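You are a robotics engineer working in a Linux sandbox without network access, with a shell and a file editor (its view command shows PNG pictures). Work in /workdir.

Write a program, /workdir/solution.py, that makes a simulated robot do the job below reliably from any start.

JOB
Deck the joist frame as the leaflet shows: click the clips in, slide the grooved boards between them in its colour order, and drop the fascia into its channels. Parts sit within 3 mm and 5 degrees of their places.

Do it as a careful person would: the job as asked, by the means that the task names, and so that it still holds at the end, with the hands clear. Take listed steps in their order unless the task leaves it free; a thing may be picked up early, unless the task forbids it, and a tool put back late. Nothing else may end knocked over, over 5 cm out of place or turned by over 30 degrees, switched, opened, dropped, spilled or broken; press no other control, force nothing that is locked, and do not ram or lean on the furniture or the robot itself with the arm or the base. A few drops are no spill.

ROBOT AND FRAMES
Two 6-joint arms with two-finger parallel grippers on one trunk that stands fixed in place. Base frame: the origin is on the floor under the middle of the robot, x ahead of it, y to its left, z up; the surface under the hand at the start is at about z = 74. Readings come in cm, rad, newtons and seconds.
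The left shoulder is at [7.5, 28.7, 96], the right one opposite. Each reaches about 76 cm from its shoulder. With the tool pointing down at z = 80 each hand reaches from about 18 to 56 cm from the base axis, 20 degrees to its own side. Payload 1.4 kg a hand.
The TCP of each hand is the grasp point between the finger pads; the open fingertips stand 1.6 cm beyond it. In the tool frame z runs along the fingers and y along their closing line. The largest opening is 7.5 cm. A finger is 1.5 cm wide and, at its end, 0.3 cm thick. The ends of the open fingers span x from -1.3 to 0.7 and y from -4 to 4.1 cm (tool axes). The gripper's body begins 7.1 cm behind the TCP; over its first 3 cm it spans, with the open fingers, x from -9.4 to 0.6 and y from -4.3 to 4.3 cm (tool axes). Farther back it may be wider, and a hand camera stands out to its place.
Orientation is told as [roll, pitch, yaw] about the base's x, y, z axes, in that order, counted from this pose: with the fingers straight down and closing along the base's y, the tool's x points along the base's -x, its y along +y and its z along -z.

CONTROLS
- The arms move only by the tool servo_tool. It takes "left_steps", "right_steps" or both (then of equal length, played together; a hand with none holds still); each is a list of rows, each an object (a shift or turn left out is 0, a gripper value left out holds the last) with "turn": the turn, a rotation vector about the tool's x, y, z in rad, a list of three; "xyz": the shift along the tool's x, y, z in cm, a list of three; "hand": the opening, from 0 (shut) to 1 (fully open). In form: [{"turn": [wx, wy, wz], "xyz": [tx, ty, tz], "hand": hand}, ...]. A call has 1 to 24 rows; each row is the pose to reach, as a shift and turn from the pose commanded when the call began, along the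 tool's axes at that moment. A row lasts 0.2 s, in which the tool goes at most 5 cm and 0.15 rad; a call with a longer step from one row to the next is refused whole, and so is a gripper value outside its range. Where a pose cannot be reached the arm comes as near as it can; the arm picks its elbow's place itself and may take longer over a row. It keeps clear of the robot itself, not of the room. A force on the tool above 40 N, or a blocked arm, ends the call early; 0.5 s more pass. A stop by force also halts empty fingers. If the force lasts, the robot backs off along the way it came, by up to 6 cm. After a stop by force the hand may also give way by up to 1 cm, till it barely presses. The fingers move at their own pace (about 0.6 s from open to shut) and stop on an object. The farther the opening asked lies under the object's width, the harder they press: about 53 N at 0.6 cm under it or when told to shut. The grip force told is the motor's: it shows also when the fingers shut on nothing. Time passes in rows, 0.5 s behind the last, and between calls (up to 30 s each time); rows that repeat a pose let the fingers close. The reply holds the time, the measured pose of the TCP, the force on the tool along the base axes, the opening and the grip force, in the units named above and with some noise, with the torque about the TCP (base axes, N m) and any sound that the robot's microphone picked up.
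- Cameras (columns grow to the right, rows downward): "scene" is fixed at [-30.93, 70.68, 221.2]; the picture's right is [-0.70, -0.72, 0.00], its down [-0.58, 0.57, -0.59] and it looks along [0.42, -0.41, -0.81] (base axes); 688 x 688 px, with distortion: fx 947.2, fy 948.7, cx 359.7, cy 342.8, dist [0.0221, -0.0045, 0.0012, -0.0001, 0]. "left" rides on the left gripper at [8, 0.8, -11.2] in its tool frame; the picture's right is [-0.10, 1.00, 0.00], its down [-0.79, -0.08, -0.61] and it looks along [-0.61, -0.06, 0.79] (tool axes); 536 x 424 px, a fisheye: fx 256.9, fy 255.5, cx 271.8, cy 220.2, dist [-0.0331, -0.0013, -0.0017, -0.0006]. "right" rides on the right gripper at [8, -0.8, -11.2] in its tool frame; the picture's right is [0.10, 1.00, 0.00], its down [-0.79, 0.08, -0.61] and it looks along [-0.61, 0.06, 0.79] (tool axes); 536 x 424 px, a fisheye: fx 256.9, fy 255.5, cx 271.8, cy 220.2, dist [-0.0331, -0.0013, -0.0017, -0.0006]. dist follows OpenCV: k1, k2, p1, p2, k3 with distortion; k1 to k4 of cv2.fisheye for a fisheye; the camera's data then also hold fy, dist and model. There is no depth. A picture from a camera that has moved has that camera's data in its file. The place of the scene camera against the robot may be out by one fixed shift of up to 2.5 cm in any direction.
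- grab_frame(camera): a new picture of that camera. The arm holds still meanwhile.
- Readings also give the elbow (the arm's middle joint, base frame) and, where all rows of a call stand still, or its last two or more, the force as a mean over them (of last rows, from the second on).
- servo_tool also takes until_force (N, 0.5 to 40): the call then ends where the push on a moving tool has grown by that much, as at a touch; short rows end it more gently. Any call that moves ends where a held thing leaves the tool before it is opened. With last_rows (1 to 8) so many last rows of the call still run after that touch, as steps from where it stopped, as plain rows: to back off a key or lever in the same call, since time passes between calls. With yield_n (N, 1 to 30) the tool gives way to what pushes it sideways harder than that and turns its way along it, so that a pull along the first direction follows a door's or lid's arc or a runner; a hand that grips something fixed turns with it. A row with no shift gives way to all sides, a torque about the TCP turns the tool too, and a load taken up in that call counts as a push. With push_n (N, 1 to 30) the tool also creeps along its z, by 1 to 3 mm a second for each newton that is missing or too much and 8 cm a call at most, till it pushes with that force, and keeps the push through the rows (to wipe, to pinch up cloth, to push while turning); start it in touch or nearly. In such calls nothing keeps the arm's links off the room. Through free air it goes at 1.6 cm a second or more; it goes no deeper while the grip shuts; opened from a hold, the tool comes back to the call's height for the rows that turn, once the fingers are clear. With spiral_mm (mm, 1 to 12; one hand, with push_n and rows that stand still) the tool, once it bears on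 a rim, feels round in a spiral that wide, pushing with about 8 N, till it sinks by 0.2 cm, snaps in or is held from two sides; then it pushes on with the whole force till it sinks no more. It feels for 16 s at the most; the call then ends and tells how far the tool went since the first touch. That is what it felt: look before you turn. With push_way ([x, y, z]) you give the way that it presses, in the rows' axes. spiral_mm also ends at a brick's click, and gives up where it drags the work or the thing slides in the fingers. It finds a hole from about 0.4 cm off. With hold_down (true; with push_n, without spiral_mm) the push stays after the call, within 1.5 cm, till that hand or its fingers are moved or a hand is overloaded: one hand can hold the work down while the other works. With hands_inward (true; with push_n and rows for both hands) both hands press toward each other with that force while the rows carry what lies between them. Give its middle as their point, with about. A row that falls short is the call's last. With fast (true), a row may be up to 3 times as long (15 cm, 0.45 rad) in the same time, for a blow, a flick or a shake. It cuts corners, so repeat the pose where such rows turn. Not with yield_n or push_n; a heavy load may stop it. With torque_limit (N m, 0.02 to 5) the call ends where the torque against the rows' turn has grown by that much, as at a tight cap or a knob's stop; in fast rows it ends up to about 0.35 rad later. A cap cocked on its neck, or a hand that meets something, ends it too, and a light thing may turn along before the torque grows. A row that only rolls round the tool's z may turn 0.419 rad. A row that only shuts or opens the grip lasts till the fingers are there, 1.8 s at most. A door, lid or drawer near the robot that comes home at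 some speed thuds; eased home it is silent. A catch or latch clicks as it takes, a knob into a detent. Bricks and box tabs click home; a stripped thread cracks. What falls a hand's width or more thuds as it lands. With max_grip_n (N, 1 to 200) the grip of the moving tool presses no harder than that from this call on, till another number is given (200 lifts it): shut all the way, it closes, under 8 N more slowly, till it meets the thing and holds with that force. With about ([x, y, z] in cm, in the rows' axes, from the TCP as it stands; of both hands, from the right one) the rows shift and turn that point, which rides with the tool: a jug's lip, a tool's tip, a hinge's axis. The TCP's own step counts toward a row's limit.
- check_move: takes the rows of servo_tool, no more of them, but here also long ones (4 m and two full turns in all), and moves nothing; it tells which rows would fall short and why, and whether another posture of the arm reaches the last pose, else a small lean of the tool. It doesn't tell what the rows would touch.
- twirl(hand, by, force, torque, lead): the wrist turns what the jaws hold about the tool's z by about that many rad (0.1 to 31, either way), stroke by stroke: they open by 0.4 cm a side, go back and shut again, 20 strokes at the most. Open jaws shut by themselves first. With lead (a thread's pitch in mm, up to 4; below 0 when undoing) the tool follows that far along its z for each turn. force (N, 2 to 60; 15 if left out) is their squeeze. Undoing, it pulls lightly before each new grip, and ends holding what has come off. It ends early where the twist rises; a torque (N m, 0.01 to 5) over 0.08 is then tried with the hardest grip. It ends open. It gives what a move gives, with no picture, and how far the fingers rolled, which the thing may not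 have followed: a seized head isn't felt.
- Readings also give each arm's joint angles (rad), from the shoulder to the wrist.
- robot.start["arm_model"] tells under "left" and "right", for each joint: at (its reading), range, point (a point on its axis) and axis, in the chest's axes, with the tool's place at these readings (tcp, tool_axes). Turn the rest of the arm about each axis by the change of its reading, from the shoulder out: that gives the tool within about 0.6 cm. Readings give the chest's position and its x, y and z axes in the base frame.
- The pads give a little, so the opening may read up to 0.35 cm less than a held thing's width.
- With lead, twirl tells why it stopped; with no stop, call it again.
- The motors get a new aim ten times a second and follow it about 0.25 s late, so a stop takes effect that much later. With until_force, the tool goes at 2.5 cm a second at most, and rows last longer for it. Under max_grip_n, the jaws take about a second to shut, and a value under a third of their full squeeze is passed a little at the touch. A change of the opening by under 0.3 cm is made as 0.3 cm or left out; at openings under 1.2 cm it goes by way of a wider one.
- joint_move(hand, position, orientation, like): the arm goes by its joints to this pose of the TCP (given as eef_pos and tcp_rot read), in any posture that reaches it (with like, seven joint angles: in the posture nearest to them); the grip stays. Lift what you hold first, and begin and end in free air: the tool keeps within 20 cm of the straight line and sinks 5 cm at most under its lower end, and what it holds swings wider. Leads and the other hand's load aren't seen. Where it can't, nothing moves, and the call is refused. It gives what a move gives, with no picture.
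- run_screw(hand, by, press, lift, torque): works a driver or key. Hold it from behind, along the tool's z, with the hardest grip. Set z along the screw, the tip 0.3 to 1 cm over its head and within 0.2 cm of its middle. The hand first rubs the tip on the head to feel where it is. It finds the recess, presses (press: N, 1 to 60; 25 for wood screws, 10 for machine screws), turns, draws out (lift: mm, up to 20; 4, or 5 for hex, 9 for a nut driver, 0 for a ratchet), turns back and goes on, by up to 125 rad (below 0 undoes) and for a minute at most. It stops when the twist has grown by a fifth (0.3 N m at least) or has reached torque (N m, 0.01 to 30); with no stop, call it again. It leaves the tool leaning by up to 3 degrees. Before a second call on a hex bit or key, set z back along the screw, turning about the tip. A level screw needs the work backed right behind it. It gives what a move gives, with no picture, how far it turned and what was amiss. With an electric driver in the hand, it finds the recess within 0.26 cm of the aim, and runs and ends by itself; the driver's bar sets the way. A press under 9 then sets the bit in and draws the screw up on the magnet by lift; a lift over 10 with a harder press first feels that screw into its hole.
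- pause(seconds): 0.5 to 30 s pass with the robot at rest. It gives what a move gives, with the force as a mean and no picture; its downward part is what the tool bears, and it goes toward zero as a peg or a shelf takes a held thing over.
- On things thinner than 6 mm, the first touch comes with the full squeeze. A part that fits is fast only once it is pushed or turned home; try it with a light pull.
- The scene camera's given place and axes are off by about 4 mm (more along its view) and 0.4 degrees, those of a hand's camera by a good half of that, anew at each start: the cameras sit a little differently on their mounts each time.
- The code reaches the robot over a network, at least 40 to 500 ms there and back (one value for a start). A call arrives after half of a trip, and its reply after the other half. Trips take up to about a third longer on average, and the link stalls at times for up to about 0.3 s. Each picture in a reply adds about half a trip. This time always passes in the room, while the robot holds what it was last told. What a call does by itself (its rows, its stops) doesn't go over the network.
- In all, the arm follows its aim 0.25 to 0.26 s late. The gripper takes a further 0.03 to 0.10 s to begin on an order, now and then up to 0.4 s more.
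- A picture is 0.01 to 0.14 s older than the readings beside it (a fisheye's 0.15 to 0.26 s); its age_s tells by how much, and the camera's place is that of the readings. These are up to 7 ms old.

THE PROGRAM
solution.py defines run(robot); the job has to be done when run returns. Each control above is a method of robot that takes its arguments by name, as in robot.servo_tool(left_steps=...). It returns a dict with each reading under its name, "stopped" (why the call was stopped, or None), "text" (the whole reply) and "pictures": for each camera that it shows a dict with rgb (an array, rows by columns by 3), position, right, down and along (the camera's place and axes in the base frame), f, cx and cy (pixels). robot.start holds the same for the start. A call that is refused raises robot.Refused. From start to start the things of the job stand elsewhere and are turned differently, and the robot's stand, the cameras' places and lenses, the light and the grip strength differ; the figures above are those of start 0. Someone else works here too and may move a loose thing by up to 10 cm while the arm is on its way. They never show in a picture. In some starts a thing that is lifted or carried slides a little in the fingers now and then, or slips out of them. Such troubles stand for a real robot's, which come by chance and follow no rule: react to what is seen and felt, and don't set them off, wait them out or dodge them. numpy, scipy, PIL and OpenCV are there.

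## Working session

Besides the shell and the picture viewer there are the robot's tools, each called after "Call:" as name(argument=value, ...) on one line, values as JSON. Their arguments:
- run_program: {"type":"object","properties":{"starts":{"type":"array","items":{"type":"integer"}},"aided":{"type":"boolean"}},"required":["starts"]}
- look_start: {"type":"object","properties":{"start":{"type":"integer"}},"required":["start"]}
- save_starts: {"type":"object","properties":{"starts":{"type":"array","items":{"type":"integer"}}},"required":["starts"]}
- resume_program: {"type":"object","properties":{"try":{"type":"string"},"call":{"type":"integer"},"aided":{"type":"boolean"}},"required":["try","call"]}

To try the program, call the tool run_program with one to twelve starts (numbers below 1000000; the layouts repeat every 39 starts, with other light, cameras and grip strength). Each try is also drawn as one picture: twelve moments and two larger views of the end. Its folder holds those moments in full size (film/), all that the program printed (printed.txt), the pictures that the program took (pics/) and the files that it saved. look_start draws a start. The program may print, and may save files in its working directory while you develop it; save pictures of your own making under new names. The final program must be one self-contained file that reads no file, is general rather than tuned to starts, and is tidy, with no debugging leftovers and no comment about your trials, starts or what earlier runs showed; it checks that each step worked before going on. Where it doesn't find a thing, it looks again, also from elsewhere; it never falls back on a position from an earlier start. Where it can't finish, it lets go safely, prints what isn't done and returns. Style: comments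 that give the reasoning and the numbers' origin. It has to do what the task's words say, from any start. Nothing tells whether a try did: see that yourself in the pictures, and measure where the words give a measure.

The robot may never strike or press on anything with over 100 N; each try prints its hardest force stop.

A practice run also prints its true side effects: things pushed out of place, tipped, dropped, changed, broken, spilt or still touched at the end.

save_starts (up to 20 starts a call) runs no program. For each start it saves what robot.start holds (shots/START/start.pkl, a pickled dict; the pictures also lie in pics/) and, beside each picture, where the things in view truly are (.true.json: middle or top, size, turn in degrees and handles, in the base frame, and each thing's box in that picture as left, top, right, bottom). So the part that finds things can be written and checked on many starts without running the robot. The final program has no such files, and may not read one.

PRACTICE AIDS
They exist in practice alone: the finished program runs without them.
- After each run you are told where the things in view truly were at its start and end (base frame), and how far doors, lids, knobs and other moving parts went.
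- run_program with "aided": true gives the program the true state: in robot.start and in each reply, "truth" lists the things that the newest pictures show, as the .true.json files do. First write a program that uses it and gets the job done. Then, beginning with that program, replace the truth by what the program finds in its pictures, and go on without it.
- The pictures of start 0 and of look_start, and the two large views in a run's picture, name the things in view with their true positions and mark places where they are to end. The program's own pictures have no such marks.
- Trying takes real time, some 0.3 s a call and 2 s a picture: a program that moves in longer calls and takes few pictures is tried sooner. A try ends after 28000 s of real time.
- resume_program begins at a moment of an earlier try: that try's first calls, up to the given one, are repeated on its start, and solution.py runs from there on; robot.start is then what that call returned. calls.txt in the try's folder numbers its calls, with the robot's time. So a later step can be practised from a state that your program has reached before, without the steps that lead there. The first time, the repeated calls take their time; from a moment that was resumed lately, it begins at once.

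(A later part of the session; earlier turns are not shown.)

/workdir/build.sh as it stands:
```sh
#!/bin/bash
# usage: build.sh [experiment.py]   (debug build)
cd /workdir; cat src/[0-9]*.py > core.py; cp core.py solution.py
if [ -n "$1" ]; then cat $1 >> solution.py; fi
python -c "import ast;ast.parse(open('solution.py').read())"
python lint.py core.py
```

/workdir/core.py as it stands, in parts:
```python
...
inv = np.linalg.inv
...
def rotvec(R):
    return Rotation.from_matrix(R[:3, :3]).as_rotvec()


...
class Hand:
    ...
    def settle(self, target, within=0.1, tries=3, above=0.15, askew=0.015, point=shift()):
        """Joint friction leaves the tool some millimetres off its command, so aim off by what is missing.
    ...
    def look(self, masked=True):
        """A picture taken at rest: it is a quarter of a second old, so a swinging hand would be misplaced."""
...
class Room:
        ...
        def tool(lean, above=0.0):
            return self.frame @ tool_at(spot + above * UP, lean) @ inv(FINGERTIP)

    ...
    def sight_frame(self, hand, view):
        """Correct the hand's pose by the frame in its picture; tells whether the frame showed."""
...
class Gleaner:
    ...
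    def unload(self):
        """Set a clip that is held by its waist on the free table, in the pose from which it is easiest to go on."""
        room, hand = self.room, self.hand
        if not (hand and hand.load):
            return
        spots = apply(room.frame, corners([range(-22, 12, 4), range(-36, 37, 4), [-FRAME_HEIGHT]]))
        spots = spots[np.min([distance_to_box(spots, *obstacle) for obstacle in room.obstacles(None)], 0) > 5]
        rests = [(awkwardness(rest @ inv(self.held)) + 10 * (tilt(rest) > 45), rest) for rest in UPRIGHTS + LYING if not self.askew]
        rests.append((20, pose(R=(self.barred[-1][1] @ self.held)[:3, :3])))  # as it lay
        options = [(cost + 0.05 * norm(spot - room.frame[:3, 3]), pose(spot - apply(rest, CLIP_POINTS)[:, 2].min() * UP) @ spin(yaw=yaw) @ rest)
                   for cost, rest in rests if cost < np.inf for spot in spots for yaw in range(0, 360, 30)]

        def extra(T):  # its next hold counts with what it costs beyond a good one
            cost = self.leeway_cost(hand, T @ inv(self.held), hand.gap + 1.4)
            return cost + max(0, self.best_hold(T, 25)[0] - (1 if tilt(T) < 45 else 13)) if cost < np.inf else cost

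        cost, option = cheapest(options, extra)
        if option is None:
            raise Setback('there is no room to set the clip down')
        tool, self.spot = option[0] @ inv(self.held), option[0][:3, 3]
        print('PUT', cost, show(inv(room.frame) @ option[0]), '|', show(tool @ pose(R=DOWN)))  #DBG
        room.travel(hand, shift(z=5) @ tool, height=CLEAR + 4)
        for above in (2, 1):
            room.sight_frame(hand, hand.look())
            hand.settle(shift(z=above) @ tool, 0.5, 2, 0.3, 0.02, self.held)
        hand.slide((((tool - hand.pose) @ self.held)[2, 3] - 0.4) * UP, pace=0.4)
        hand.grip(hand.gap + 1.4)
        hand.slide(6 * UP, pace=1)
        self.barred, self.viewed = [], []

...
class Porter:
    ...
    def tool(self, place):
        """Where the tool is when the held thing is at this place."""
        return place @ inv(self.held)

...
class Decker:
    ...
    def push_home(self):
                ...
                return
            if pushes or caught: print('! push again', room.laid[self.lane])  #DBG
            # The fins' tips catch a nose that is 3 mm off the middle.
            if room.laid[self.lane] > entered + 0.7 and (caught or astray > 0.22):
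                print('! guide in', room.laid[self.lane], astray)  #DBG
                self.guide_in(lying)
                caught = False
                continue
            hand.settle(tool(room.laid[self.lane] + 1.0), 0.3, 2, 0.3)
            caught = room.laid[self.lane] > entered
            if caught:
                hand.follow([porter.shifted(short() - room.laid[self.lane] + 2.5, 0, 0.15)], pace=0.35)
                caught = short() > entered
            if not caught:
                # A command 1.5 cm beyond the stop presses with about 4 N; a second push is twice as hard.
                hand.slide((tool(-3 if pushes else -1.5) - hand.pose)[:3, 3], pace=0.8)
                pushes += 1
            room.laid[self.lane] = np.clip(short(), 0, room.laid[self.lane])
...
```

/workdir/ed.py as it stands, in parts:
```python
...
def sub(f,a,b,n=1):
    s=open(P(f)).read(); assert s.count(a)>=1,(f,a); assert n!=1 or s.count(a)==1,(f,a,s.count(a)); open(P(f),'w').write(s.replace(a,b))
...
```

View /workdir/v/a.png

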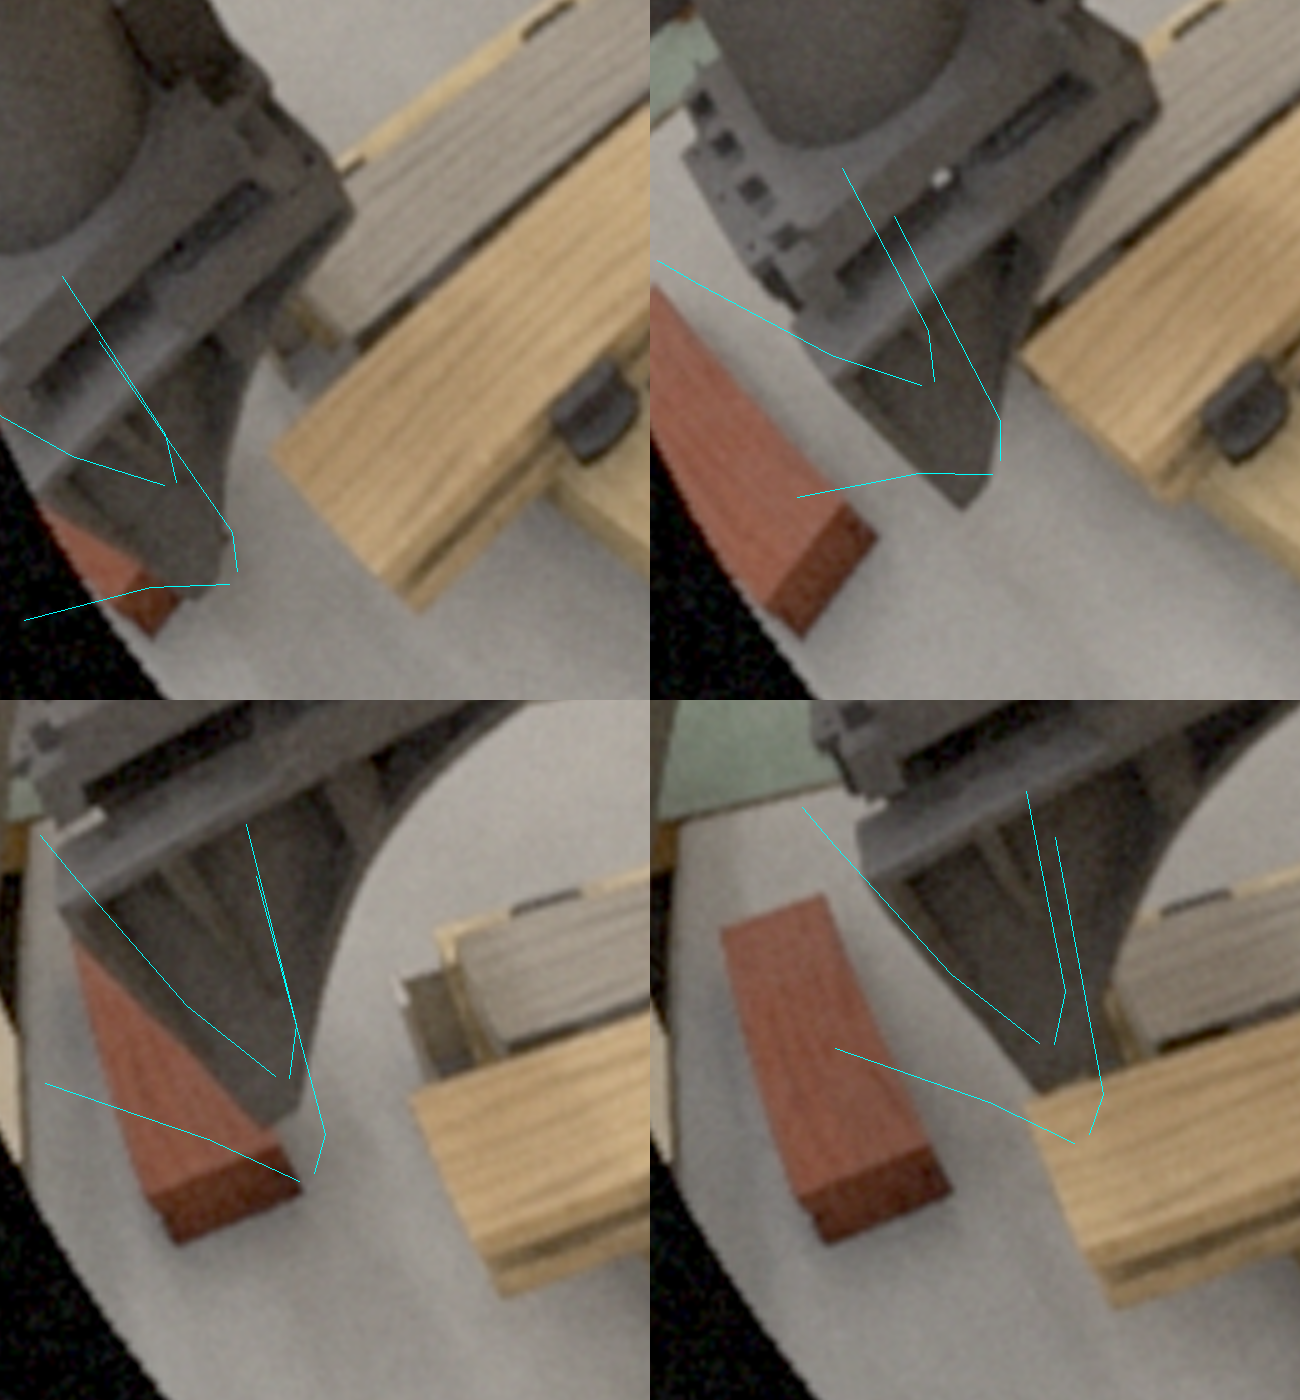

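```bash
cd /workdir && python - <<'EOF'
from ed import *
sub('75_boards', """            hand.settle(tool(room.laid[self.lane] + 1.0), 0.3, 2, 0.3)
""", """            # A board that slid down in the fingers has passed for a hand that is lower than it is; that would push over its top.
            before = hand.pose  #DBG
            seen = room.sight_frame(hand, hand.look())
            print('! pusher', seen, (hand.pose - before)[:3, 3], np.degrees(rotvec(hand.pose @ inv(before))).round(1), min(leans, key=leans.get, default=35))  #DBG
            hand.settle(tool(room.laid[self.lane] + 1.0), 0.3, 2, 0.3)
""".replace("seen = room.sight_frame(hand, hand.look())", "room.sight_frame(hand, hand.look())").replace("'! pusher', seen,", "'! pusher',"))
EOF
./build.sh x8.py; cat src/89_dev.py | head -40; cat x8.py
```

```text
import glob, io, os, sys, time, traceback  #DBG
class Counter:  #DBG
    def __init__(s, robot): s.robot, s.n, s.start, s.t, s.marks, s.truth = robot, 0, robot.start, 0, [], None  #DBG
    def __getattr__(s, name):  #DBG
        if name == 'Refused': return s.robot.Refused  #DBG
        def call(**k):  #DBG
            s.n += 1; r = getattr(s.robot, name)(**k); s.last = name; s.t = r.get('time_s', s.t); s.truth = r.get('truth', s.truth); return r  #DBG
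        return call  #DBG
class Pk(pickle.Pickler):  #DBG
    def persistent_id(s, o): return 'robot' if isinstance(o, Counter) else ('cls:' + o.__name__ if isinstance(o, type) and globals().get(o.__name__) is o and o.__name__ not in ('Rotation',) else None)  #DBG
def mark(room, label=''):  #DBG
    c = room.left.robot  #DBG
    if c.last != 'servo_tool': return  #DBG
    for h in room.hands: h.reply = {k: v for k, v in h.reply.items() if k != 'pictures'}  #DBG
    Pk(open(f'ck_{c.t:.1f}.pkl', 'wb')).dump((c.n, room)); print(f'MARK {label} call {c.n} t {c.t}')  #DBG
def load_room(path, c):  #DBG
    class U(pickle.Unpickler):  #DBG
        def persistent_load(s, p): return c if p == 'robot' else globals()[p[4:]]  #DBG
    return U(open(path, 'rb')).load()  #DBG
def dev_room(robot):  #DBG
    c = Counter(robot); t = robot.start['time_s']  #DBG
    if t == 0: return Room(c)  #DBG
    start = os.getcwd().split('_start')[-1]  #DBG
    c.n, room = load_room(sorted(glob.glob(f'/workdir/runs/*_start{start}/ck_{t:.1f}.pkl'))[-1], c)  #DBG
    class Fresh: start = pickle.load(open('/workdir/shots/4/start.pkl', 'rb'))  #DBG
    fresh = Room(Fresh)  #DBG
    for a, b in [(room, fresh)] + list(zip(room.hands, fresh.hands)) + list(zip(room.loose, fresh.loose)):  #DBG
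        for k, v in vars(b).items(): vars(a).setdefault(k, v)  #DBG
    for h in room.hands: h.note(robot.start)  #DBG
    return room  #DBG
def dev_run(robot, job):  #DBG
    out = sys.stdout; sys.stdout = open('trace.txt', 'w', buffering=1); t0 = time.time()  #DBG
    try: job(dev_room(robot))  #DBG
    except Exception: traceback.print_exc(file=sys.stdout); print(traceback.format_exc()[-600:], file=out)  #DBG
    finally:  #DBG
        sys.stdout = out; pickle.dump(LOG, open('log.pkl', 'wb'))  #DBG
        print(''.join(l for l in open('trace.txt') if l.startswith('!')), f'{len(LOG)} pics {time.time() - t0:.0f}s')  #DBG
def run(robot): dev_run(robot,work)
```

Call:
run_program(starts=[264,265,266,267,268,269,270,271], aided=true)

```text
start 264: the program ran to its end; ended at 706 s after 396 calls; force stops 0; side effects: none; picture: runs/068_start264/film.png
truly, at the start (base frame, cm): grey grooved board middle [46.2, 31.5, 75.2], turned -97.0 degrees; beige grooved board middle [50.8, 41.1, 75.2], turned -93.0 degrees; red grooved board middle [32.9, 37.4, 75.2], turned 0.0 degrees; white fascia board middle [23.6, -16.8, 77.7], turned -82.0 degrees; black deck clip middle [35.2, -13.0, 76.6], turned -74.0 degrees; black deck clip middle [36.2, -16.7, 76.6], turned -74.0 degrees; black deck clip middle [37.3, -20.3, 76.6], turned -74.0 degrees; black deck clip middle [38.4, -23.9, 76.6], turned -74.0 degrees; black deck clip middle [40.0, -11.6, 76.6], turned -74.0 degrees; black deck clip middle [41.0, -15.2, 76.6], turned -74.0 degrees; black deck clip middle [42.1, -18.9, 76.6], turned -74.0 degrees; black deck clip middle [43.2, -22.5, 76.6], turned -74.0 degrees; clip holder middle [39.2, -17.8, 75.0], turned -74.0 degrees; deck leaflet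 middle [68.7, 11.2, 87.3], turned -92.0 degrees
truly, at the end (base frame, cm): grey grooved board middle [43.2, 16.5, 80.2], turned -90.0 degrees; beige grooved board middle [43.2, 10.0, 80.2], turned -90.0 degrees; red grooved board middle [43.2, 3.6, 80.2], turned -90.0 degrees; white fascia board middle [33.8, 10.1, 77.7], turned -90.0 degrees; black deck clip middle [48.2, 19.6, 79.6], turned -90.0 degrees; black deck clip middle [48.2, 6.8, 79.6], turned -90.0 degrees; black deck clip middle [48.2, 0.4, 79.6], turned -90.0 degrees; black deck clip middle [38.2, 19.6, 79.6], turned -90.0 degrees; black deck clip middle [48.2, 13.2, 79.6], turned -90.0 degrees; black deck clip middle [38.2, 13.2, 79.6], turned -90.0 degrees; black deck clip middle [38.2, 6.8, 79.6], turned -90.0 degrees; black deck clip middle [38.2, 0.4, 79.6], turned -90.0 degrees; clip holder middle [38.9, -17.8, 75.0], turned -74.0 degrees; folded blue t-shirt middle [34.8, -55.2, 77.1], turned -89.0 degrees; folded blue t-shirt middle [35.1, -54.8, 75.0], turned -91.0 degrees; orange border piece middle [37.2, 58.9, 75.1], turned -1.0 degrees
! rim
! 351.4 348.6 the grey board has been moved
! pusher [ 0.24  0.06 -0.21] [-0.6 -0.7 -0.2] 5
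! pusher [ 0.31 -0.   -0.05] [-0.5 -1.5 -0.1] 5
! pusher [ 0.19 -0.72  0.6 ] [-0.8 -1.4 -0.2] 10
! []
 122 pics 584s

start 265: the program ran to its end; ended at 745 s after 394 calls; force stops 0; side effects: none; picture: runs/068_start265/film.png
truly, at the start (base frame, cm): grey grooved board middle [48.4, 31.8, 75.2], turned -101.0 degrees; beige grooved board middle [49.3, 42.2, 75.2], turned -96.0 degrees; red grooved board middle [28.5, 37.9, 75.2], turned 17.0 degrees; white fascia board middle [26.3, -8.3, 77.7], turned -60.0 degrees; black deck clip middle [48.1, -12.5, 76.6], turned -105.0 degrees; black deck clip middle [47.1, -16.2, 76.6], turned -105.0 degrees; black deck clip middle [46.2, -19.9, 76.6], turned -105.0 degrees; black deck clip middle [45.2, -23.6, 76.6], turned -105.0 degrees; black deck clip middle [52.9, -13.8, 76.6], turned -105.0 degrees; black deck clip middle [52.0, -17.5, 76.6], turned -105.0 degrees; black deck clip middle [51.0, -21.2, 76.6], turned -105.0 degrees; black deck clip middle [50.0, -24.8, 76.6], turned -105.0 degrees; folded blue t-shirt middle [34.7, -55.2, 77.1], turned -89.0 degrees; folded blue t-shirt middle [35.0, -54.8, 75.0], turned -91.0 degrees; deck leaflet middle [68.6, 13.7, 87.3], turned -91.0 degrees; clip holder middle [49.1, -18.7, 75.0], turned -105.0 degrees
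truly, at the end (base frame, cm): grey grooved board middle [43.2, 16.4, 80.2], turned -90.0 degrees; beige grooved board middle [43.2, 10.0, 80.2], turned -90.0 degrees; red grooved board middle [43.3, 3.6, 80.2], turned 90.0 degrees; white fascia board middle [33.7, 10.0, 77.7], turned -90.0 degrees; black deck clip middle [48.2, 19.6, 79.6], turned -90.0 degrees; black deck clip middle [48.2, 6.8, 79.6], turned -90.0 degrees; black deck clip middle [48.2, 0.4, 79.6], turned -90.0 degrees; black deck clip middle [48.2, 13.2, 79.6], turned -91.0 degrees; black deck clip middle [38.2, 19.6, 79.6], turned -90.0 degrees; black deck clip middle [38.2, 13.2, 79.6], turned -90.0 degrees; black deck clip middle [38.2, 6.8, 79.6], turned -91.0 degrees; black deck clip middle [38.2, 0.4, 79.6], turned -91.0 degrees; clip holder middle [48.3, -18.5, 75.0], turned -105.0 degrees; folded blue t-shirt middle [34.7, -55.2, 77.1], turned -89.0 degrees; folded blue t-shirt middle [35.0, -54.8, 75.0], turned -91.0 degrees; orange border piece middle [37.2, 58.9, 75.1], turned -1.0 degrees
! rim
! rim
! ledge caught [ 3.14 -0.17  0.  ]
! pusher [0. 0. 0.] [-0.  0.  0.] 0
! pusher [ 0.88  0.14 -0.2 ] [ 4.1 -2.4 -0.1] 0
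! pusher [ 0.66 -0.14 -0.05] [ 5.8 -2.4 -0.4] 0
! push again 0.16998991272631336
! pusher [ 0.14 -0.16 -0.13] [-0.   0.9  0.8] 0
! []
 118 pics 636s

start 266: the program ran to its end; ended at 870 s after 420 calls; force stops 0; side effects: none; picture: runs/068_start266/film.png
truly, at the start (base frame, cm): grey grooved board middle [61.5, 20.8, 75.2], turned -95.0 degrees; beige grooved board middle [67.4, 31.0, 75.2], turned -103.0 degrees; red grooved board middle [37.5, 27.1, 75.2], turned -62.0 degrees; white fascia board middle [30.6, -24.2, 77.7], turned -86.0 degrees; black deck clip middle [41.9, -24.6, 76.6], turned -74.0 degrees; black deck clip middle [43.0, -28.2, 76.6], turned -74.0 degrees; black deck clip middle [44.0, -31.8, 76.6], turned -74.0 degrees; black deck clip middle [45.1, -35.5, 76.6], turned -74.0 degrees; black deck clip middle [46.7, -23.1, 76.6], turned -74.0 degrees; black deck clip middle [47.8, -26.8, 76.6], turned -74.0 degrees; black deck clip middle [48.8, -30.4, 76.6], turned -74.0 degrees; black deck clip middle [49.9, -34.1, 76.6], turned -74.0 degrees; folded blue t-shirt middle [44.8, -65.2, 77.1], turned -89.0 degrees; folded blue t-shirt middle [45.1, -64.8, 75.0], turned -91.0 degrees; clip holder middle [45.9, -29.3, 75.0], turned -74.0 degrees
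truly, at the end (base frame, cm): grey grooved board middle [53.3, 6.4, 80.2], turned -90.0 degrees; beige grooved board middle [53.3, 0.0, 80.2], turned -90.0 degrees; red grooved board middle [53.3, -6.4, 80.2], turned -90.0 degrees; white fascia board middle [43.7, 0.0, 77.7], turned 90.0 degrees; black deck clip middle [58.2, 9.6, 79.6], turned -90.0 degrees; black deck clip middle [58.2, -3.2, 79.6], turned -90.0 degrees; black deck clip middle [58.2, -9.6, 79.6], turned -90.0 degrees; black deck clip middle [58.2, 3.2, 79.6], turned -91.0 degrees; black deck clip middle [48.2, 3.2, 79.6], turned -90.0 degrees; black deck clip middle [48.2, -3.2, 79.6], turned -90.0 degrees; black deck clip middle [48.2, 9.6, 79.6], turned -90.0 degrees; black deck clip middle [48.2, -9.6, 79.6], turned -90.0 degrees; clip holder middle [45.2, -29.4, 75.0], turned -73.0 degrees; orange border piece middle [47.2, 48.9, 75.1], turned -1.0 degrees; brown border piece middle [47.2, 55.5, 75.1], turned 1.0 degrees
! rim
! rim
! pusher [ 0.19 -0.05  0.04] [-1.4 -0.9 -0. ] 35
! push again 0.3599897726658412
! pusher [-0.1 -0.1 -0. ] [ 0.3 -0.1 -0. ] 35
! 557.6 553.6 the beige board has been moved
! pusher [-0.05 -0.04  0.16] [-1.5 -1.   0. ] 35
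! push again 0.3336846472101076
! pusher [-0.04 -0.05 -0.02] [ 0.3  0.2 -0.1] 35
! pusher [-0.08  0.01  0.25] [-1.4 -0.4 -0.2] 35
! []
 124 pics 685s

start 267: the program ran to its end; ended at 784 s after 419 calls; force stops 0; side effects: none; picture: runs/068_start267/film.png
truly, at the start (base frame, cm): grey grooved board middle [59.1, 25.7, 75.2], turned -81.0 degrees; beige grooved board middle [59.4, 37.6, 75.2], turned 103.0 degrees; red grooved board middle [37.5, 22.5, 75.2], turned 99.0 degrees; white fascia board middle [33.8, -17.6, 77.7], turned -75.0 degrees; black deck clip middle [48.8, -16.2, 76.6], turned -109.0 degrees; black deck clip middle [47.5, -19.8, 76.6], turned -109.0 degrees; black deck clip middle [46.3, -23.4, 76.6], turned -109.0 degrees; black deck clip middle [45.0, -27.0, 76.6], turned -109.0 degrees; black deck clip middle [53.5, -17.9, 76.6], turned -109.0 degrees; black deck clip middle [52.2, -21.4, 76.6], turned -109.0 degrees; black deck clip middle [51.0, -25.0, 76.6], turned -109.0 degrees; black deck clip middle [49.7, -28.6, 76.6], turned -109.0 degrees; folded blue t-shirt middle [44.8, -60.2, 77.1], turned -89.0 degrees; folded blue t-shirt middle [45.1, -59.8, 75.0], turned -91.0 degrees; clip holder middle [49.3, -22.4, 75.0], turned -109.0 degrees
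truly, at the end (base frame, cm): grey grooved board middle [53.2, 11.4, 80.2], turned -90.0 degrees; beige grooved board middle [53.2, 5.0, 80.2], turned 90.0 degrees; red grooved board middle [53.3, -1.4, 80.2], turned 90.0 degrees; white fascia board middle [43.7, 5.1, 77.7], turned -90.0 degrees; black deck clip middle [58.2, 14.6, 79.6], turned -90.0 degrees; black deck clip middle [58.2, 1.8, 79.6], turned -91.0 degrees; black deck clip middle [58.2, -4.6, 79.6], turned -90.0 degrees; black deck clip middle [48.2, 14.6, 79.6], turned -89.0 degrees; black deck clip middle [58.2, 8.2, 79.6], turned -91.0 degrees; black deck clip middle [48.2, 8.2, 79.6], turned -90.0 degrees; black deck clip middle [48.2, 1.8, 79.6], turned -91.0 degrees; black deck clip middle [48.2, -4.6, 79.6], turned -90.0 degrees; clip holder middle [48.4, -22.4, 75.0], turned -109.0 degrees; orange border piece middle [47.2, 53.9, 75.1], turned -1.0 degrees; folded blue t-shirt middle [44.8, -60.2, 77.1], turned -89.0 degrees; folded blue t-shirt middle [45.1, -59.8, 75.0], turned -91.0 degrees
! pusher [ 0.08  0.15 -0.6 ] [ 0.1  0.9 -0.7] 35
! pusher [ 0.04  0.44 -1.04] [ 1.   1.4 -0.4] 35
! pusher [ 0.32  0.22 -0.63] [ 0.1  0.7 -0.4] 35
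! []
 128 pics 661s

start 268: the program ran to its end; ended at 724 s after 386 calls; force stops 0; side effects: none; picture: runs/068_start268/film.png
truly, at the start (base frame, cm): grey grooved board middle [51.4, 32.9, 75.2], turned -87.0 degrees; beige grooved board middle [62.9, 42.4, 75.2], turned -78.0 degrees; red grooved board middle [29.2, 39.0, 75.2], turned 24.0 degrees; white fascia board middle [26.5, -7.3, 77.7], turned -91.0 degrees; black deck clip middle [41.1, -15.3, 76.6], turned -104.0 degrees; black deck clip middle [40.2, -18.9, 76.6], turned -104.0 degrees; black deck clip middle [39.3, -22.6, 76.6], turned -104.0 degrees; black deck clip middle [38.3, -26.3, 76.6], turned -104.0 degrees; black deck clip middle [46.0, -16.5, 76.6], turned -104.0 degrees; black deck clip middle [45.0, -20.2, 76.6], turned -104.0 degrees; black deck clip middle [44.1, -23.8, 76.6], turned -104.0 degrees; black deck clip middle [43.2, -27.5, 76.6], turned -104.0 degrees; folded blue t-shirt middle [39.8, -55.2, 77.1], turned -89.0 degrees; folded blue t-shirt middle [40.1, -54.8, 75.0], turned -91.0 degrees; clip holder middle [42.2, -21.4, 75.0], turned -104.0 degrees
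truly, at the end (base frame, cm): grey grooved board middle [48.3, 16.4, 80.2], turned -90.0 degrees; beige grooved board middle [48.2, 10.1, 80.2], turned -90.0 degrees; red grooved board middle [48.3, 3.6, 80.2], turned 90.0 degrees; white fascia board middle [38.8, 10.1, 77.7], turned -90.0 degrees; black deck clip middle [53.2, 19.6, 79.6], turned -90.0 degrees; black deck clip middle [53.2, 0.4, 79.6], turned -90.0 degrees; black deck clip middle [43.2, 19.6, 79.6], turned -90.0 degrees; black deck clip middle [53.2, 6.8, 79.6], turned -91.0 degrees; black deck clip middle [53.2, 13.2, 79.6], turned -89.0 degrees; black deck clip middle [43.2, 13.2, 79.6], turned -90.0 degrees; black deck clip middle [43.2, 6.8, 79.6], turned -90.0 degrees; black deck clip middle [43.2, 0.4, 79.6], turned -90.0 degrees; clip holder middle [41.5, -21.1, 75.0], turned -103.0 degrees; folded blue t-shirt middle [39.8, -55.2, 77.1], turned -89.0 degrees; folded blue t-shirt middle [40.1, -54.8, 75.0], turned -91.0 degrees; orange border piece middle [42.2, 58.9, 75.1], turned -1.0 degrees
! pusher [ 0.16  0.11 -0.04] [0.9 0.1 0.3] 25
! pusher [-0.01  0.06 -0.08] [0.4 0.3 0.2] 25
! pusher [-0.16  0.07  0.16] [0.5 0.9 0.1] 25
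! []
 114 pics 592s

start 269: the program ran to its end; ended at 727 s after 398 calls; force stops 0; side effects: none; picture: runs/068_start269/film.png
truly, at the start (base frame, cm): grey grooved board middle [50.6, 21.6, 75.2], turned -95.0 degrees; beige grooved board middle [54.9, 31.9, 75.2], turned -105.0 degrees; red grooved board middle [22.8, 16.4, 75.2], turned 9.0 degrees; white fascia board middle [27.3, -25.6, 77.7], turned -90.0 degrees; black deck clip middle [35.4, -27.0, 76.6], turned -74.0 degrees; black deck clip middle [36.5, -30.7, 76.6], turned -74.0 degrees; black deck clip middle [37.5, -34.3, 76.6], turned -74.0 degrees; black deck clip middle [38.6, -38.0, 76.6], turned -74.0 degrees; black deck clip middle [40.2, -25.6, 76.6], turned -74.0 degrees; black deck clip middle [41.3, -29.3, 76.6], turned -74.0 degrees; black deck clip middle [42.3, -32.9, 76.6], turned -74.0 degrees; black deck clip middle [43.4, -36.6, 76.6], turned -74.0 degrees; clip holder middle [39.4, -31.8, 75.0], turned -74.0 degrees; folded blue t-shirt middle [34.7, -65.2, 77.1], turned -89.0 degrees; folded blue t-shirt middle [35.0, -64.8, 75.0], turned -91.0 degrees
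truly, at the end (base frame, cm): grey grooved board middle [43.2, 6.4, 80.2], turned -90.0 degrees; beige grooved board middle [43.2, 0.0, 80.2], turned -90.0 degrees; red grooved board middle [43.3, -6.4, 80.2], turned 90.0 degrees; white fascia board middle [33.8, 0.1, 77.7], turned -90.0 degrees; black deck clip middle [38.2, 3.2, 79.6], turned -90.0 degrees; black deck clip middle [48.2, -3.2, 79.6], turned -90.0 degrees; black deck clip middle [48.2, 3.2, 79.6], turned -90.0 degrees; black deck clip middle [48.2, 9.6, 79.6], turned -90.0 degrees; black deck clip middle [48.2, -9.6, 79.6], turned -90.0 degrees; black deck clip middle [38.2, 9.6, 79.6], turned -89.0 degrees; black deck clip middle [38.2, -3.2, 79.6], turned -90.0 degrees; black deck clip middle [38.2, -9.6, 79.6], turned -90.0 degrees; clip holder middle [39.1, -31.8, 75.0], turned -74.0 degrees; orange border piece middle [37.2, 48.9, 75.1], turned -1.0 degrees; brown border piece middle [37.2, 55.5, 75.1], turned 1.0 degrees; orange border piece middle [53.2, 48.9, 75.1], turned -1.0 degrees
! rim
! pusher [ 0.39  0.18 -0.11] [0.  0.4 0.2] 5
! pusher [ 0.17  0.04 -0.11] [0.4 0.4 1. ] 5
! 513.4 529.8 the fingers do not get astride the red board
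! pusher [-0.31  0.23 -0.16] [ 0.6  0.3 -0.1] 5
! []
 121 pics 606s

start 270: the program ran to its end; ended at 714 s after 390 calls; force stops 1, the hardest at 40 N; side effects: none; picture: runs/068_start270/film.png
truly, at the start (base frame, cm): grey grooved board middle [45.7, 17.4, 75.2], turned -88.0 degrees; beige grooved board middle [51.2, 27.6, 75.2], turned -109.0 degrees; red grooved board middle [30.0, 21.3, 75.2], turned -10.0 degrees; white fascia board middle [24.9, -25.5, 77.7], turned -61.0 degrees; black deck clip middle [41.2, -28.7, 76.6], turned -105.0 degrees; black deck clip middle [40.2, -32.4, 76.6], turned -105.0 degrees; black deck clip middle [39.3, -36.1, 76.6], turned -105.0 degrees; black deck clip middle [38.3, -39.7, 76.6], turned -105.0 degrees; black deck clip middle [46.1, -30.0, 76.6], turned -105.0 degrees; black deck clip middle [45.1, -33.7, 76.6], turned -105.0 degrees; black deck clip middle [44.1, -37.4, 76.6], turned -105.0 degrees; black deck clip middle [43.1, -41.0, 76.6], turned -105.0 degrees; clip holder middle [42.2, -34.9, 75.0], turned -105.0 degrees; deck leaflet middle [66.1, -10.1, 87.3], turned -88.0 degrees
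truly, at the end (base frame, cm): grey grooved board middle [43.2, 1.4, 80.2], turned -90.0 degrees; beige grooved board middle [43.2, -5.0, 80.2], turned -90.0 degrees; red grooved board middle [43.2, -11.4, 80.2], turned -90.0 degrees; white fascia board middle [33.8, -5.0, 77.7], turned -90.0 degrees; black deck clip middle [48.2, 4.6, 79.6], turned -90.0 degrees; black deck clip middle [48.2, -1.8, 79.6], turned -90.0 degrees; black deck clip middle [48.2, -8.2, 79.6], turned -90.0 degrees; black deck clip middle [48.2, -14.6, 79.6], turned -91.0 degrees; black deck clip middle [38.2, 4.6, 79.6], turned -90.0 degrees; black deck clip middle [38.2, -1.8, 79.6], turned -90.0 degrees; black deck clip middle [38.2, -8.2, 79.6], turned -90.0 degrees; black deck clip middle [38.2, -14.6, 79.6], turned -90.0 degrees; clip holder middle [41.6, -34.9, 75.0], turned -105.0 degrees; orange border piece middle [37.2, 43.9, 75.1], turned -1.0 degrees; brown border piece middle [37.2, 50.5, 75.1], turned 1.0 degrees; orange border piece middle [53.2, 43.9, 75.1], turned -1.0 degrees
! pusher [ 0.84 -0.19 -0.89] [-0.1  0.8  0.2] 5
! ledge caught [ 3.25 -0.03  0.08]
! pusher [ 0.13  0.01 -0.1 ] [1.1 0.3 1.2] 5
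! push again 0.33966611781897704
! pusher [-0.03 -0.    0.04] [-0.4 -0.  -0.1] 5
! guide in 4.867606519101814 0.27220028221519943
! pusher [-0.14 -0.18 -0.37] [ 0.4  0.9 -0.3] 5
! []
 115 pics 617s

start 271: the program ran to its end; ended at 730 s after 429 calls; force stops 0; side effects: none; picture: runs/068_start271/film.png
truly, at the start (base frame, cm): grey grooved board middle [50.7, 38.4, 75.2], turned -87.0 degrees; beige grooved board middle [50.1, 49.0, 75.2], turned -89.0 degrees; red grooved board middle [32.1, 39.4, 75.2], turned -136.0 degrees; white fascia board middle [29.0, -14.9, 77.7], turned -98.0 degrees; black deck clip middle [45.7, -4.7, 76.6], turned -88.0 degrees; black deck clip middle [45.8, -8.5, 76.6], turned -88.0 degrees; black deck clip middle [46.0, -12.3, 76.6], turned -88.0 degrees; black deck clip middle [46.1, -16.1, 76.6], turned -88.0 degrees; black deck clip middle [50.7, -4.6, 76.6], turned -88.0 degrees; black deck clip middle [50.8, -8.4, 76.6], turned -88.0 degrees; black deck clip middle [51.0, -12.1, 76.6], turned -88.0 degrees; black deck clip middle [51.1, -15.9, 76.6], turned -88.0 degrees; folded blue t-shirt middle [34.8, -50.2, 77.1], turned -89.0 degrees; folded blue t-shirt middle [35.1, -49.8, 75.0], turned -91.0 degrees; deck leaflet middle [69.6, 6.2, 87.3], turned -101.0 degrees; clip holder middle [48.4, -10.3, 75.0], turned -88.0 degrees
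truly, at the end (base frame, cm): grey grooved board middle [50.7, 38.4, 75.2], turned -87.0 degrees; beige grooved board middle [50.1, 49.0, 75.2], turned -89.0 degrees; red grooved board middle [32.1, 39.4, 75.2], turned -136.0 degrees; white fascia board middle [29.0, -14.9, 77.7], turned -98.0 degrees; black deck clip middle [48.2, 24.6, 79.6], turned -90.0 degrees; black deck clip middle [48.2, 11.8, 79.6], turned -90.0 degrees; black deck clip middle [48.2, 5.4, 79.6], turned -90.0 degrees; black deck clip middle [38.2, 24.6, 79.6], turned -90.0 degrees; black deck clip middle [48.2, 18.2, 79.6], turned -90.0 degrees; black deck clip middle [50.5, -9.5, 76.9], turned -88.0 degrees; black deck clip middle [50.6, -12.1, 76.6], turned -88.0 degrees; black deck clip middle [50.8, -15.8, 76.6], turned -88.0 degrees; folded blue t-shirt middle [34.8, -50.2, 77.1], turned -89.0 degrees; folded blue t-shirt middle [35.1, -49.8, 75.0], turned -91.0 degrees; clip holder middle [48.1, -10.2, 75.0], turned -88.0 degrees
! rim
! rim
! rim
! rim
! rim
! rim
! rim
! 276.8 362.6 the clip does not find its slot
! rim
! rim
! rim
! rim
! rim
! rim
! 276.8 432.9 the clip does not find its slot
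! rim
! rim
! rim
! rim
! rim
! rim
! 276.8 493.3 the clip does not find its slot
! rim
! rim
! rim
! rim
! rim
! rim
! 276.8 564.7 the clip does not find its slot
! rim
! rim
! rim
! rim
! rim
! rim
! 276.8 652.5 the clip does not find its slot
! rim
! rim
! rim
! rim
! rim
! rim
! 276.8 713.1 the clip does not find its slot
! ['clip 6']
 139 pics 569s
```

```bash
cd /workdir && cat src/60_clips.py
```

```text
# ---------------------------------------------------------------------------
# Clips
# ---------------------------------------------------------------------------

# The fingertips pinch the fin just above the wings, which end 1.34 cm up, and a little before its middle.
CLIP_GRIP, CLIP_GAP = (-0.35, 0, 1.5), 1.7
CLIP_LEANS = range(10, 55, 5)
SLOTS = [(x, y) for x in (JOIST_X, -JOIST_X) for y in SLOT_YS]  # the leaflet's order: far joist first
# The tenon has about a millimetre of play, as much as the arm's aim strays. After a miss, aim off by that.
AIMS_OFF = np.array([(0, 0), (0.12, 0), (0.18, 0), (0.1, 0.1), (0.1, -0.1), (-0.05, 0)])


def clip_grasp(place, lean, above=0.0):
    return place @ shift(z=above) @ tool_at(CLIP_GRIP, lean) @ inv(FINGERTIP)


def between_pads(T):
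    """A held thing's pose in tool axes as the pads leave it: centred, and turned about the closing line only."""
    return shift(T[0, 3], 0, T[2, 3]) @ spin(pitch=np.degrees(np.arctan2(T[0, 2], T[2, 2])))


def facing_away(T):
    """Of a symmetric thing's two headings, the one that points away from the robot."""
    return T @ spin(yaw=180) if T[0, 0] < 0 else T


class Clipper:
    """Takes clips from the holder by their fins and clicks them into the joists."""

    def __init__(self, room):
        self.room = room
        self.hand = self.held = self.origin = self.target = None
        self.gleaner, self.patience = Gleaner(room), 0
        self.failures = []  # (hand, slot) for each clip that did not click, and (hand, seat) for each that would not come out

    def slot_pose(self, slot):
        return self.room.frame @ shift(*slot)

    def seat_pose(self, seat):
        return facing_away(self.room.holder.T @ shift(*seat))

    def grips(self, spot):
        """The (hand, lean) pairs that can stand over this slot or seat and at it, with what each costs."""
        room, costs = self.room, {}
        place, on = (self.slot_pose(spot), 'frame') if spot in SLOTS else (self.seat_pose(spot), room.holder)
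        for hand, lean in itertools.product(room.hands, CLIP_LEANS):
            low = clip_grasp(place, lean)
            if room.clearance(hand, low, CLIP_GAP, [on]) > 1.2 and hand.reaches(low) and hand.reaches(shift(z=3.5) @ low) and \
                    (on == 'frame' or room.in_sight(hand, shift(z=1.5) @ low, on, on.T) > 0.75):
                # Much lean flattens the camera's view, a stretched arm is soft, and far across it crowds the other.
                costs[hand, lean] = abs(lean - 28) / 10 + hand.strain(low) + 0.1 * max(0, hand.mirror * place[1, 3] - 5)
                if on == 'frame':  # the robot judges the command, which a press takes far back towards its body
                    pressed = hand.as_true(hand.bent(hand.as_read(low), (inv(low) @ place)[:3, 3], [24])[0])
                    costs[hand, lean] += max(0, 1.5 - hand.off_body(pressed, 0))
                else:  # an arm that reaches far swerves as it rises, and drags the holder
                    costs[hand, lean] += 0.5 * max(0, norm(low[:3, 3] - hand.arm.pivots[1]) - 58)
                costs[hand, lean] += 4 * self.failures.count((hand, spot))
        return costs

    def route(self, slot):
        """The next hop (source, hand, lean, target) of a clip on its way to this slot.

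        Where no hand reaches both ends, the clip is first stood loose in a free slot, there to be taken anew.
        """
        room = self.room
        free = {s: self.grips(s) for s in SLOTS if s not in room.clicked}
        if not room.parked:
            room.find(room.holder)
        sources = {s: self.grips(s) for s in room.parked or room.holder.seats}

        def hops(first, second):
            return [(first[grip] + second[grip], grip) for grip in first if grip in second]

        options = []
        for source, grips in sources.items():
            options += [(cost, source, *grip, slot) for cost, grip in hops(grips, free[slot])]
            for relay in free:
                onward = [cost for cost, _ in hops(free[relay], free[slot])]
                if relay != slot and relay not in room.parked and onward:
                    extra = min(onward) + (5 if relay[0] == slot[0] else 9)
                    options += [(cost + extra, source, *grip, relay) for cost, grip in hops(grips, free[relay])]
        if not options:
            raise Setback('no hand can bring a clip to its slot')
        return min(options, key=lambda option: option[0])[1:]

    def take(self, spot, hand, lean):
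        """Pull a clip out of the holder or a slot, and note its pose in tool axes."""
        room, parked = self.room, spot in SLOTS

        def place():
            return self.slot_pose(spot) @ shift(z=0.1) if parked else self.seat_pose(spot)

        def sight():
            return room.need_frame(hand, hand.look()) if parked else room.sight(hand, room.holder)

        room.travel(hand, hand.drawn_in(clip_grasp(place(), lean, 4 if parked else 5)), CLIP_GAP)
        sight()
        # Line up 0.8 cm over the fin's top, then come down astride it.
        for _ in range(2):
            hand.settle(clip_grasp(place(), lean, 1.8), 0.15, above=0.3)
            sight()
            if norm((clip_grasp(place(), lean) - hand.pose)[:2, 3]) < 0.25:
                break
        hand.settle(clip_grasp(place(), lean), 0.25, 3, 0.2)
        print('  grasp off', show(inv(place()) @ hand.pose @ FINGERTIP))  #DBG
        hand.grip(0)
        self.hand, stock = hand, room.parked if parked else room.holder.seats
        stock.remove(spot)
        if not 0.35 < hand.gap < 0.9:
            self.let_go(hand)
            raise Setback('the fingers missed the fin')
        self.held, self.origin = between_pads(inv(hand.pose) @ place()), hand.pose
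        print('  held', show(self.held), 'tip', show(inv(self.held) @ FINGERTIP))  #DBG
        hand.load, hand.cargo = hand.gap, np.zeros((0, 3))
        low = hand.aim
        hand.slide(3 * UP, pace=0.9, rest=0)
        if (hand.pose - self.origin)[2, 3] < CLIP_TENON:  # pulled further, it would take the holder along
            hand.follow([low], pace=0.9)
            self.let_go(hand)
            stock.append(spot)
            self.failures.append((hand, spot))
            raise Setback('the clip binds in its seat')

    def let_go(self, hand):
        hand.grip(CLIP_GAP)
        hand.slide(3 * UP - hand.pose[:3, 2], pace=1.5)

    def sight_held(self, place):
        """Picture of frame and held clip: corrects the hand and the clip's pose in it, and gives that from this place."""
        hand = self.hand
        view = hand.look()
        guesses = [inv(hand.mount) @ self.held @ shift(z=-slid) for slid in (0, 0.4, 0.8)]  # it may have slid down in the fingers
        fits = [refine(view, silhouette(view, T, CLIP_PARTS), T, (0.12, 0.03, 0.12, 0.5, 2, 0.5), (5, 3, 2, 2)) for T in guesses]
        fit = max(fits, key=lambda fit: fit.share + 0.1 * (fit is fits[0]))
        print(f'   clip {fit.share:.2f}/{fit.count} moved {show(inv(guesses[0]) @ fit.T)}')  #DBG
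        if fit is not fits[0]: print('! clip slid', [round(f.share, 2) for f in fits])  #DBG
        if fit.share > 0.6:
            self.held = hand.mount @ fit.T
        view.cover(apply(inv(hand.mount) @ self.held, corners(CLIP_BOX)), 2)
        self.room.need_frame(hand, view)
        return self.offset(place)

    def offset(self, place):
        print('  clip at', show(inv(place) @ self.hand.pose @ self.held))  #DBG
        return (inv(place) @ self.hand.pose @ self.held)[:3, 3]

    def strain(self, slot):
        """What it costs the arm to hold its clip over this slot."""
        return self.hand.strain(self.slot_pose(slot) @ shift(z=3) @ inv(self.held), 0.5)

    def set(self, slot, click):
        """Stand the held clip in a slot, and push it home if it is to stay there."""
        room, hand = self.room, self.hand
        room.travel(hand, hand.drawn_in(self.slot_pose(slot) @ shift(z=4.5) @ inv(self.held)), height=CLEAR + 4)
        self.sight_held(self.slot_pose(slot))
        if self.strain(slot) == np.inf:  # only this picture tells how the wrist stands over there
            return
        hover = shift(z=CLIP_TENON + 0.45) @ inv(self.held)
        aim, swerve = hand.aimed_off(self.slot_pose(slot) @ hover, self.held, 0), 0
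        for aim_off in AIMS_OFF:
            place = self.slot_pose(slot) @ shift(*(aim_off - 0.7 * swerve))
            for _ in range(4):
                hand.come_down(aim)
                off = self.sight_held(place)
                aim = hand.aimed_off(place @ shift(z=CLIP_TENON + 0.45) @ inv(self.held), self.held, 0.02)
                if norm(off[:2] / (0.12, 0.09)) < 1 and off[2] < CLIP_TENON + 0.9:
                    break
            # Unclicked, the clip stands 0.2 cm high. On the rim, this command makes a push of about 5 N.
            hand.slide(-(off[2] + 0.1) * UP, pace=0.5)
            landed = self.offset(place)
            if landed[2] < 0.7:
                break
            swerve = (landed - off)[:2]  # it will do much the same next time
            print('! rim')  #DBG
            hand.slide(2.5 * UP, pace=1, rest=0)
        else:
            raise Setback('the clip does not find its slot')
        hand.sounds.clear()
        for force in (22, 30):  # it takes 15 to 18 N
            if click and 'snap' not in hand.sounds:
                hand.press(self.held[:3, 3], force)
        self.let_go(hand)
        (room.clicked if 'snap' in hand.sounds else room.parked).append(slot)

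    def fetch(self, slot):
        """Get a clip into a hand. A lost one comes first, lest it be in the way; after two setbacks it waits for the last slot."""
        room, gleaner = self.room, self.gleaner
        stock = room.parked + room.holder.seats
        if len(stock + room.clicked) < len(SLOTS) and gleaner.spot is None:
            gleaner.spot, self.patience = np.r_[self.hand.pose[:2, 3], TABLE + 1], 2
        if gleaner.spot is not None and (self.patience > 0 or not stock):
            self.patience, self.hand, grips = self.patience - 1, None, {}
            for free in (s for s in SLOTS if s not in room.clicked + room.parked):
                for grip, cost in self.grips(free).items():
                    grips[grip] = min(grips.get(grip, np.inf), cost + 5 * (free != slot))
            self.hand, self.held, self.origin = gleaner.recover(grips)
            self.target, gleaner.spot = slot, None
        else:
            source, hand, lean, self.target = self.route(slot)
            print('HOP', source, hand.side, lean, self.target)  #DBG
            self.take(source, hand, lean)

    def fit(self, slot):
        for _ in range(5):
            if not (self.hand and self.hand.load):
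                self.fetch(slot)
            if self.target in self.room.parked or self.strain(self.target) == np.inf:
                self.target = min((s for s in SLOTS if s not in self.room.clicked + self.room.parked), key=self.strain)
            self.set(self.target, self.target == slot)
            if slot in self.room.clicked:
                self.failures = []
                return
            if self.target == slot:
                self.failures.append((self.hand, slot))
        raise Setback('the clip does not click')

    def put_back(self):
        if self.hand and self.hand.load:
            self.room.travel(self.hand, shift(z=4) @ self.origin, height=CLEAR + 4)
            self.hand.settle(shift(z=1) @ self.origin)
            self.let_go(self.hand)
```

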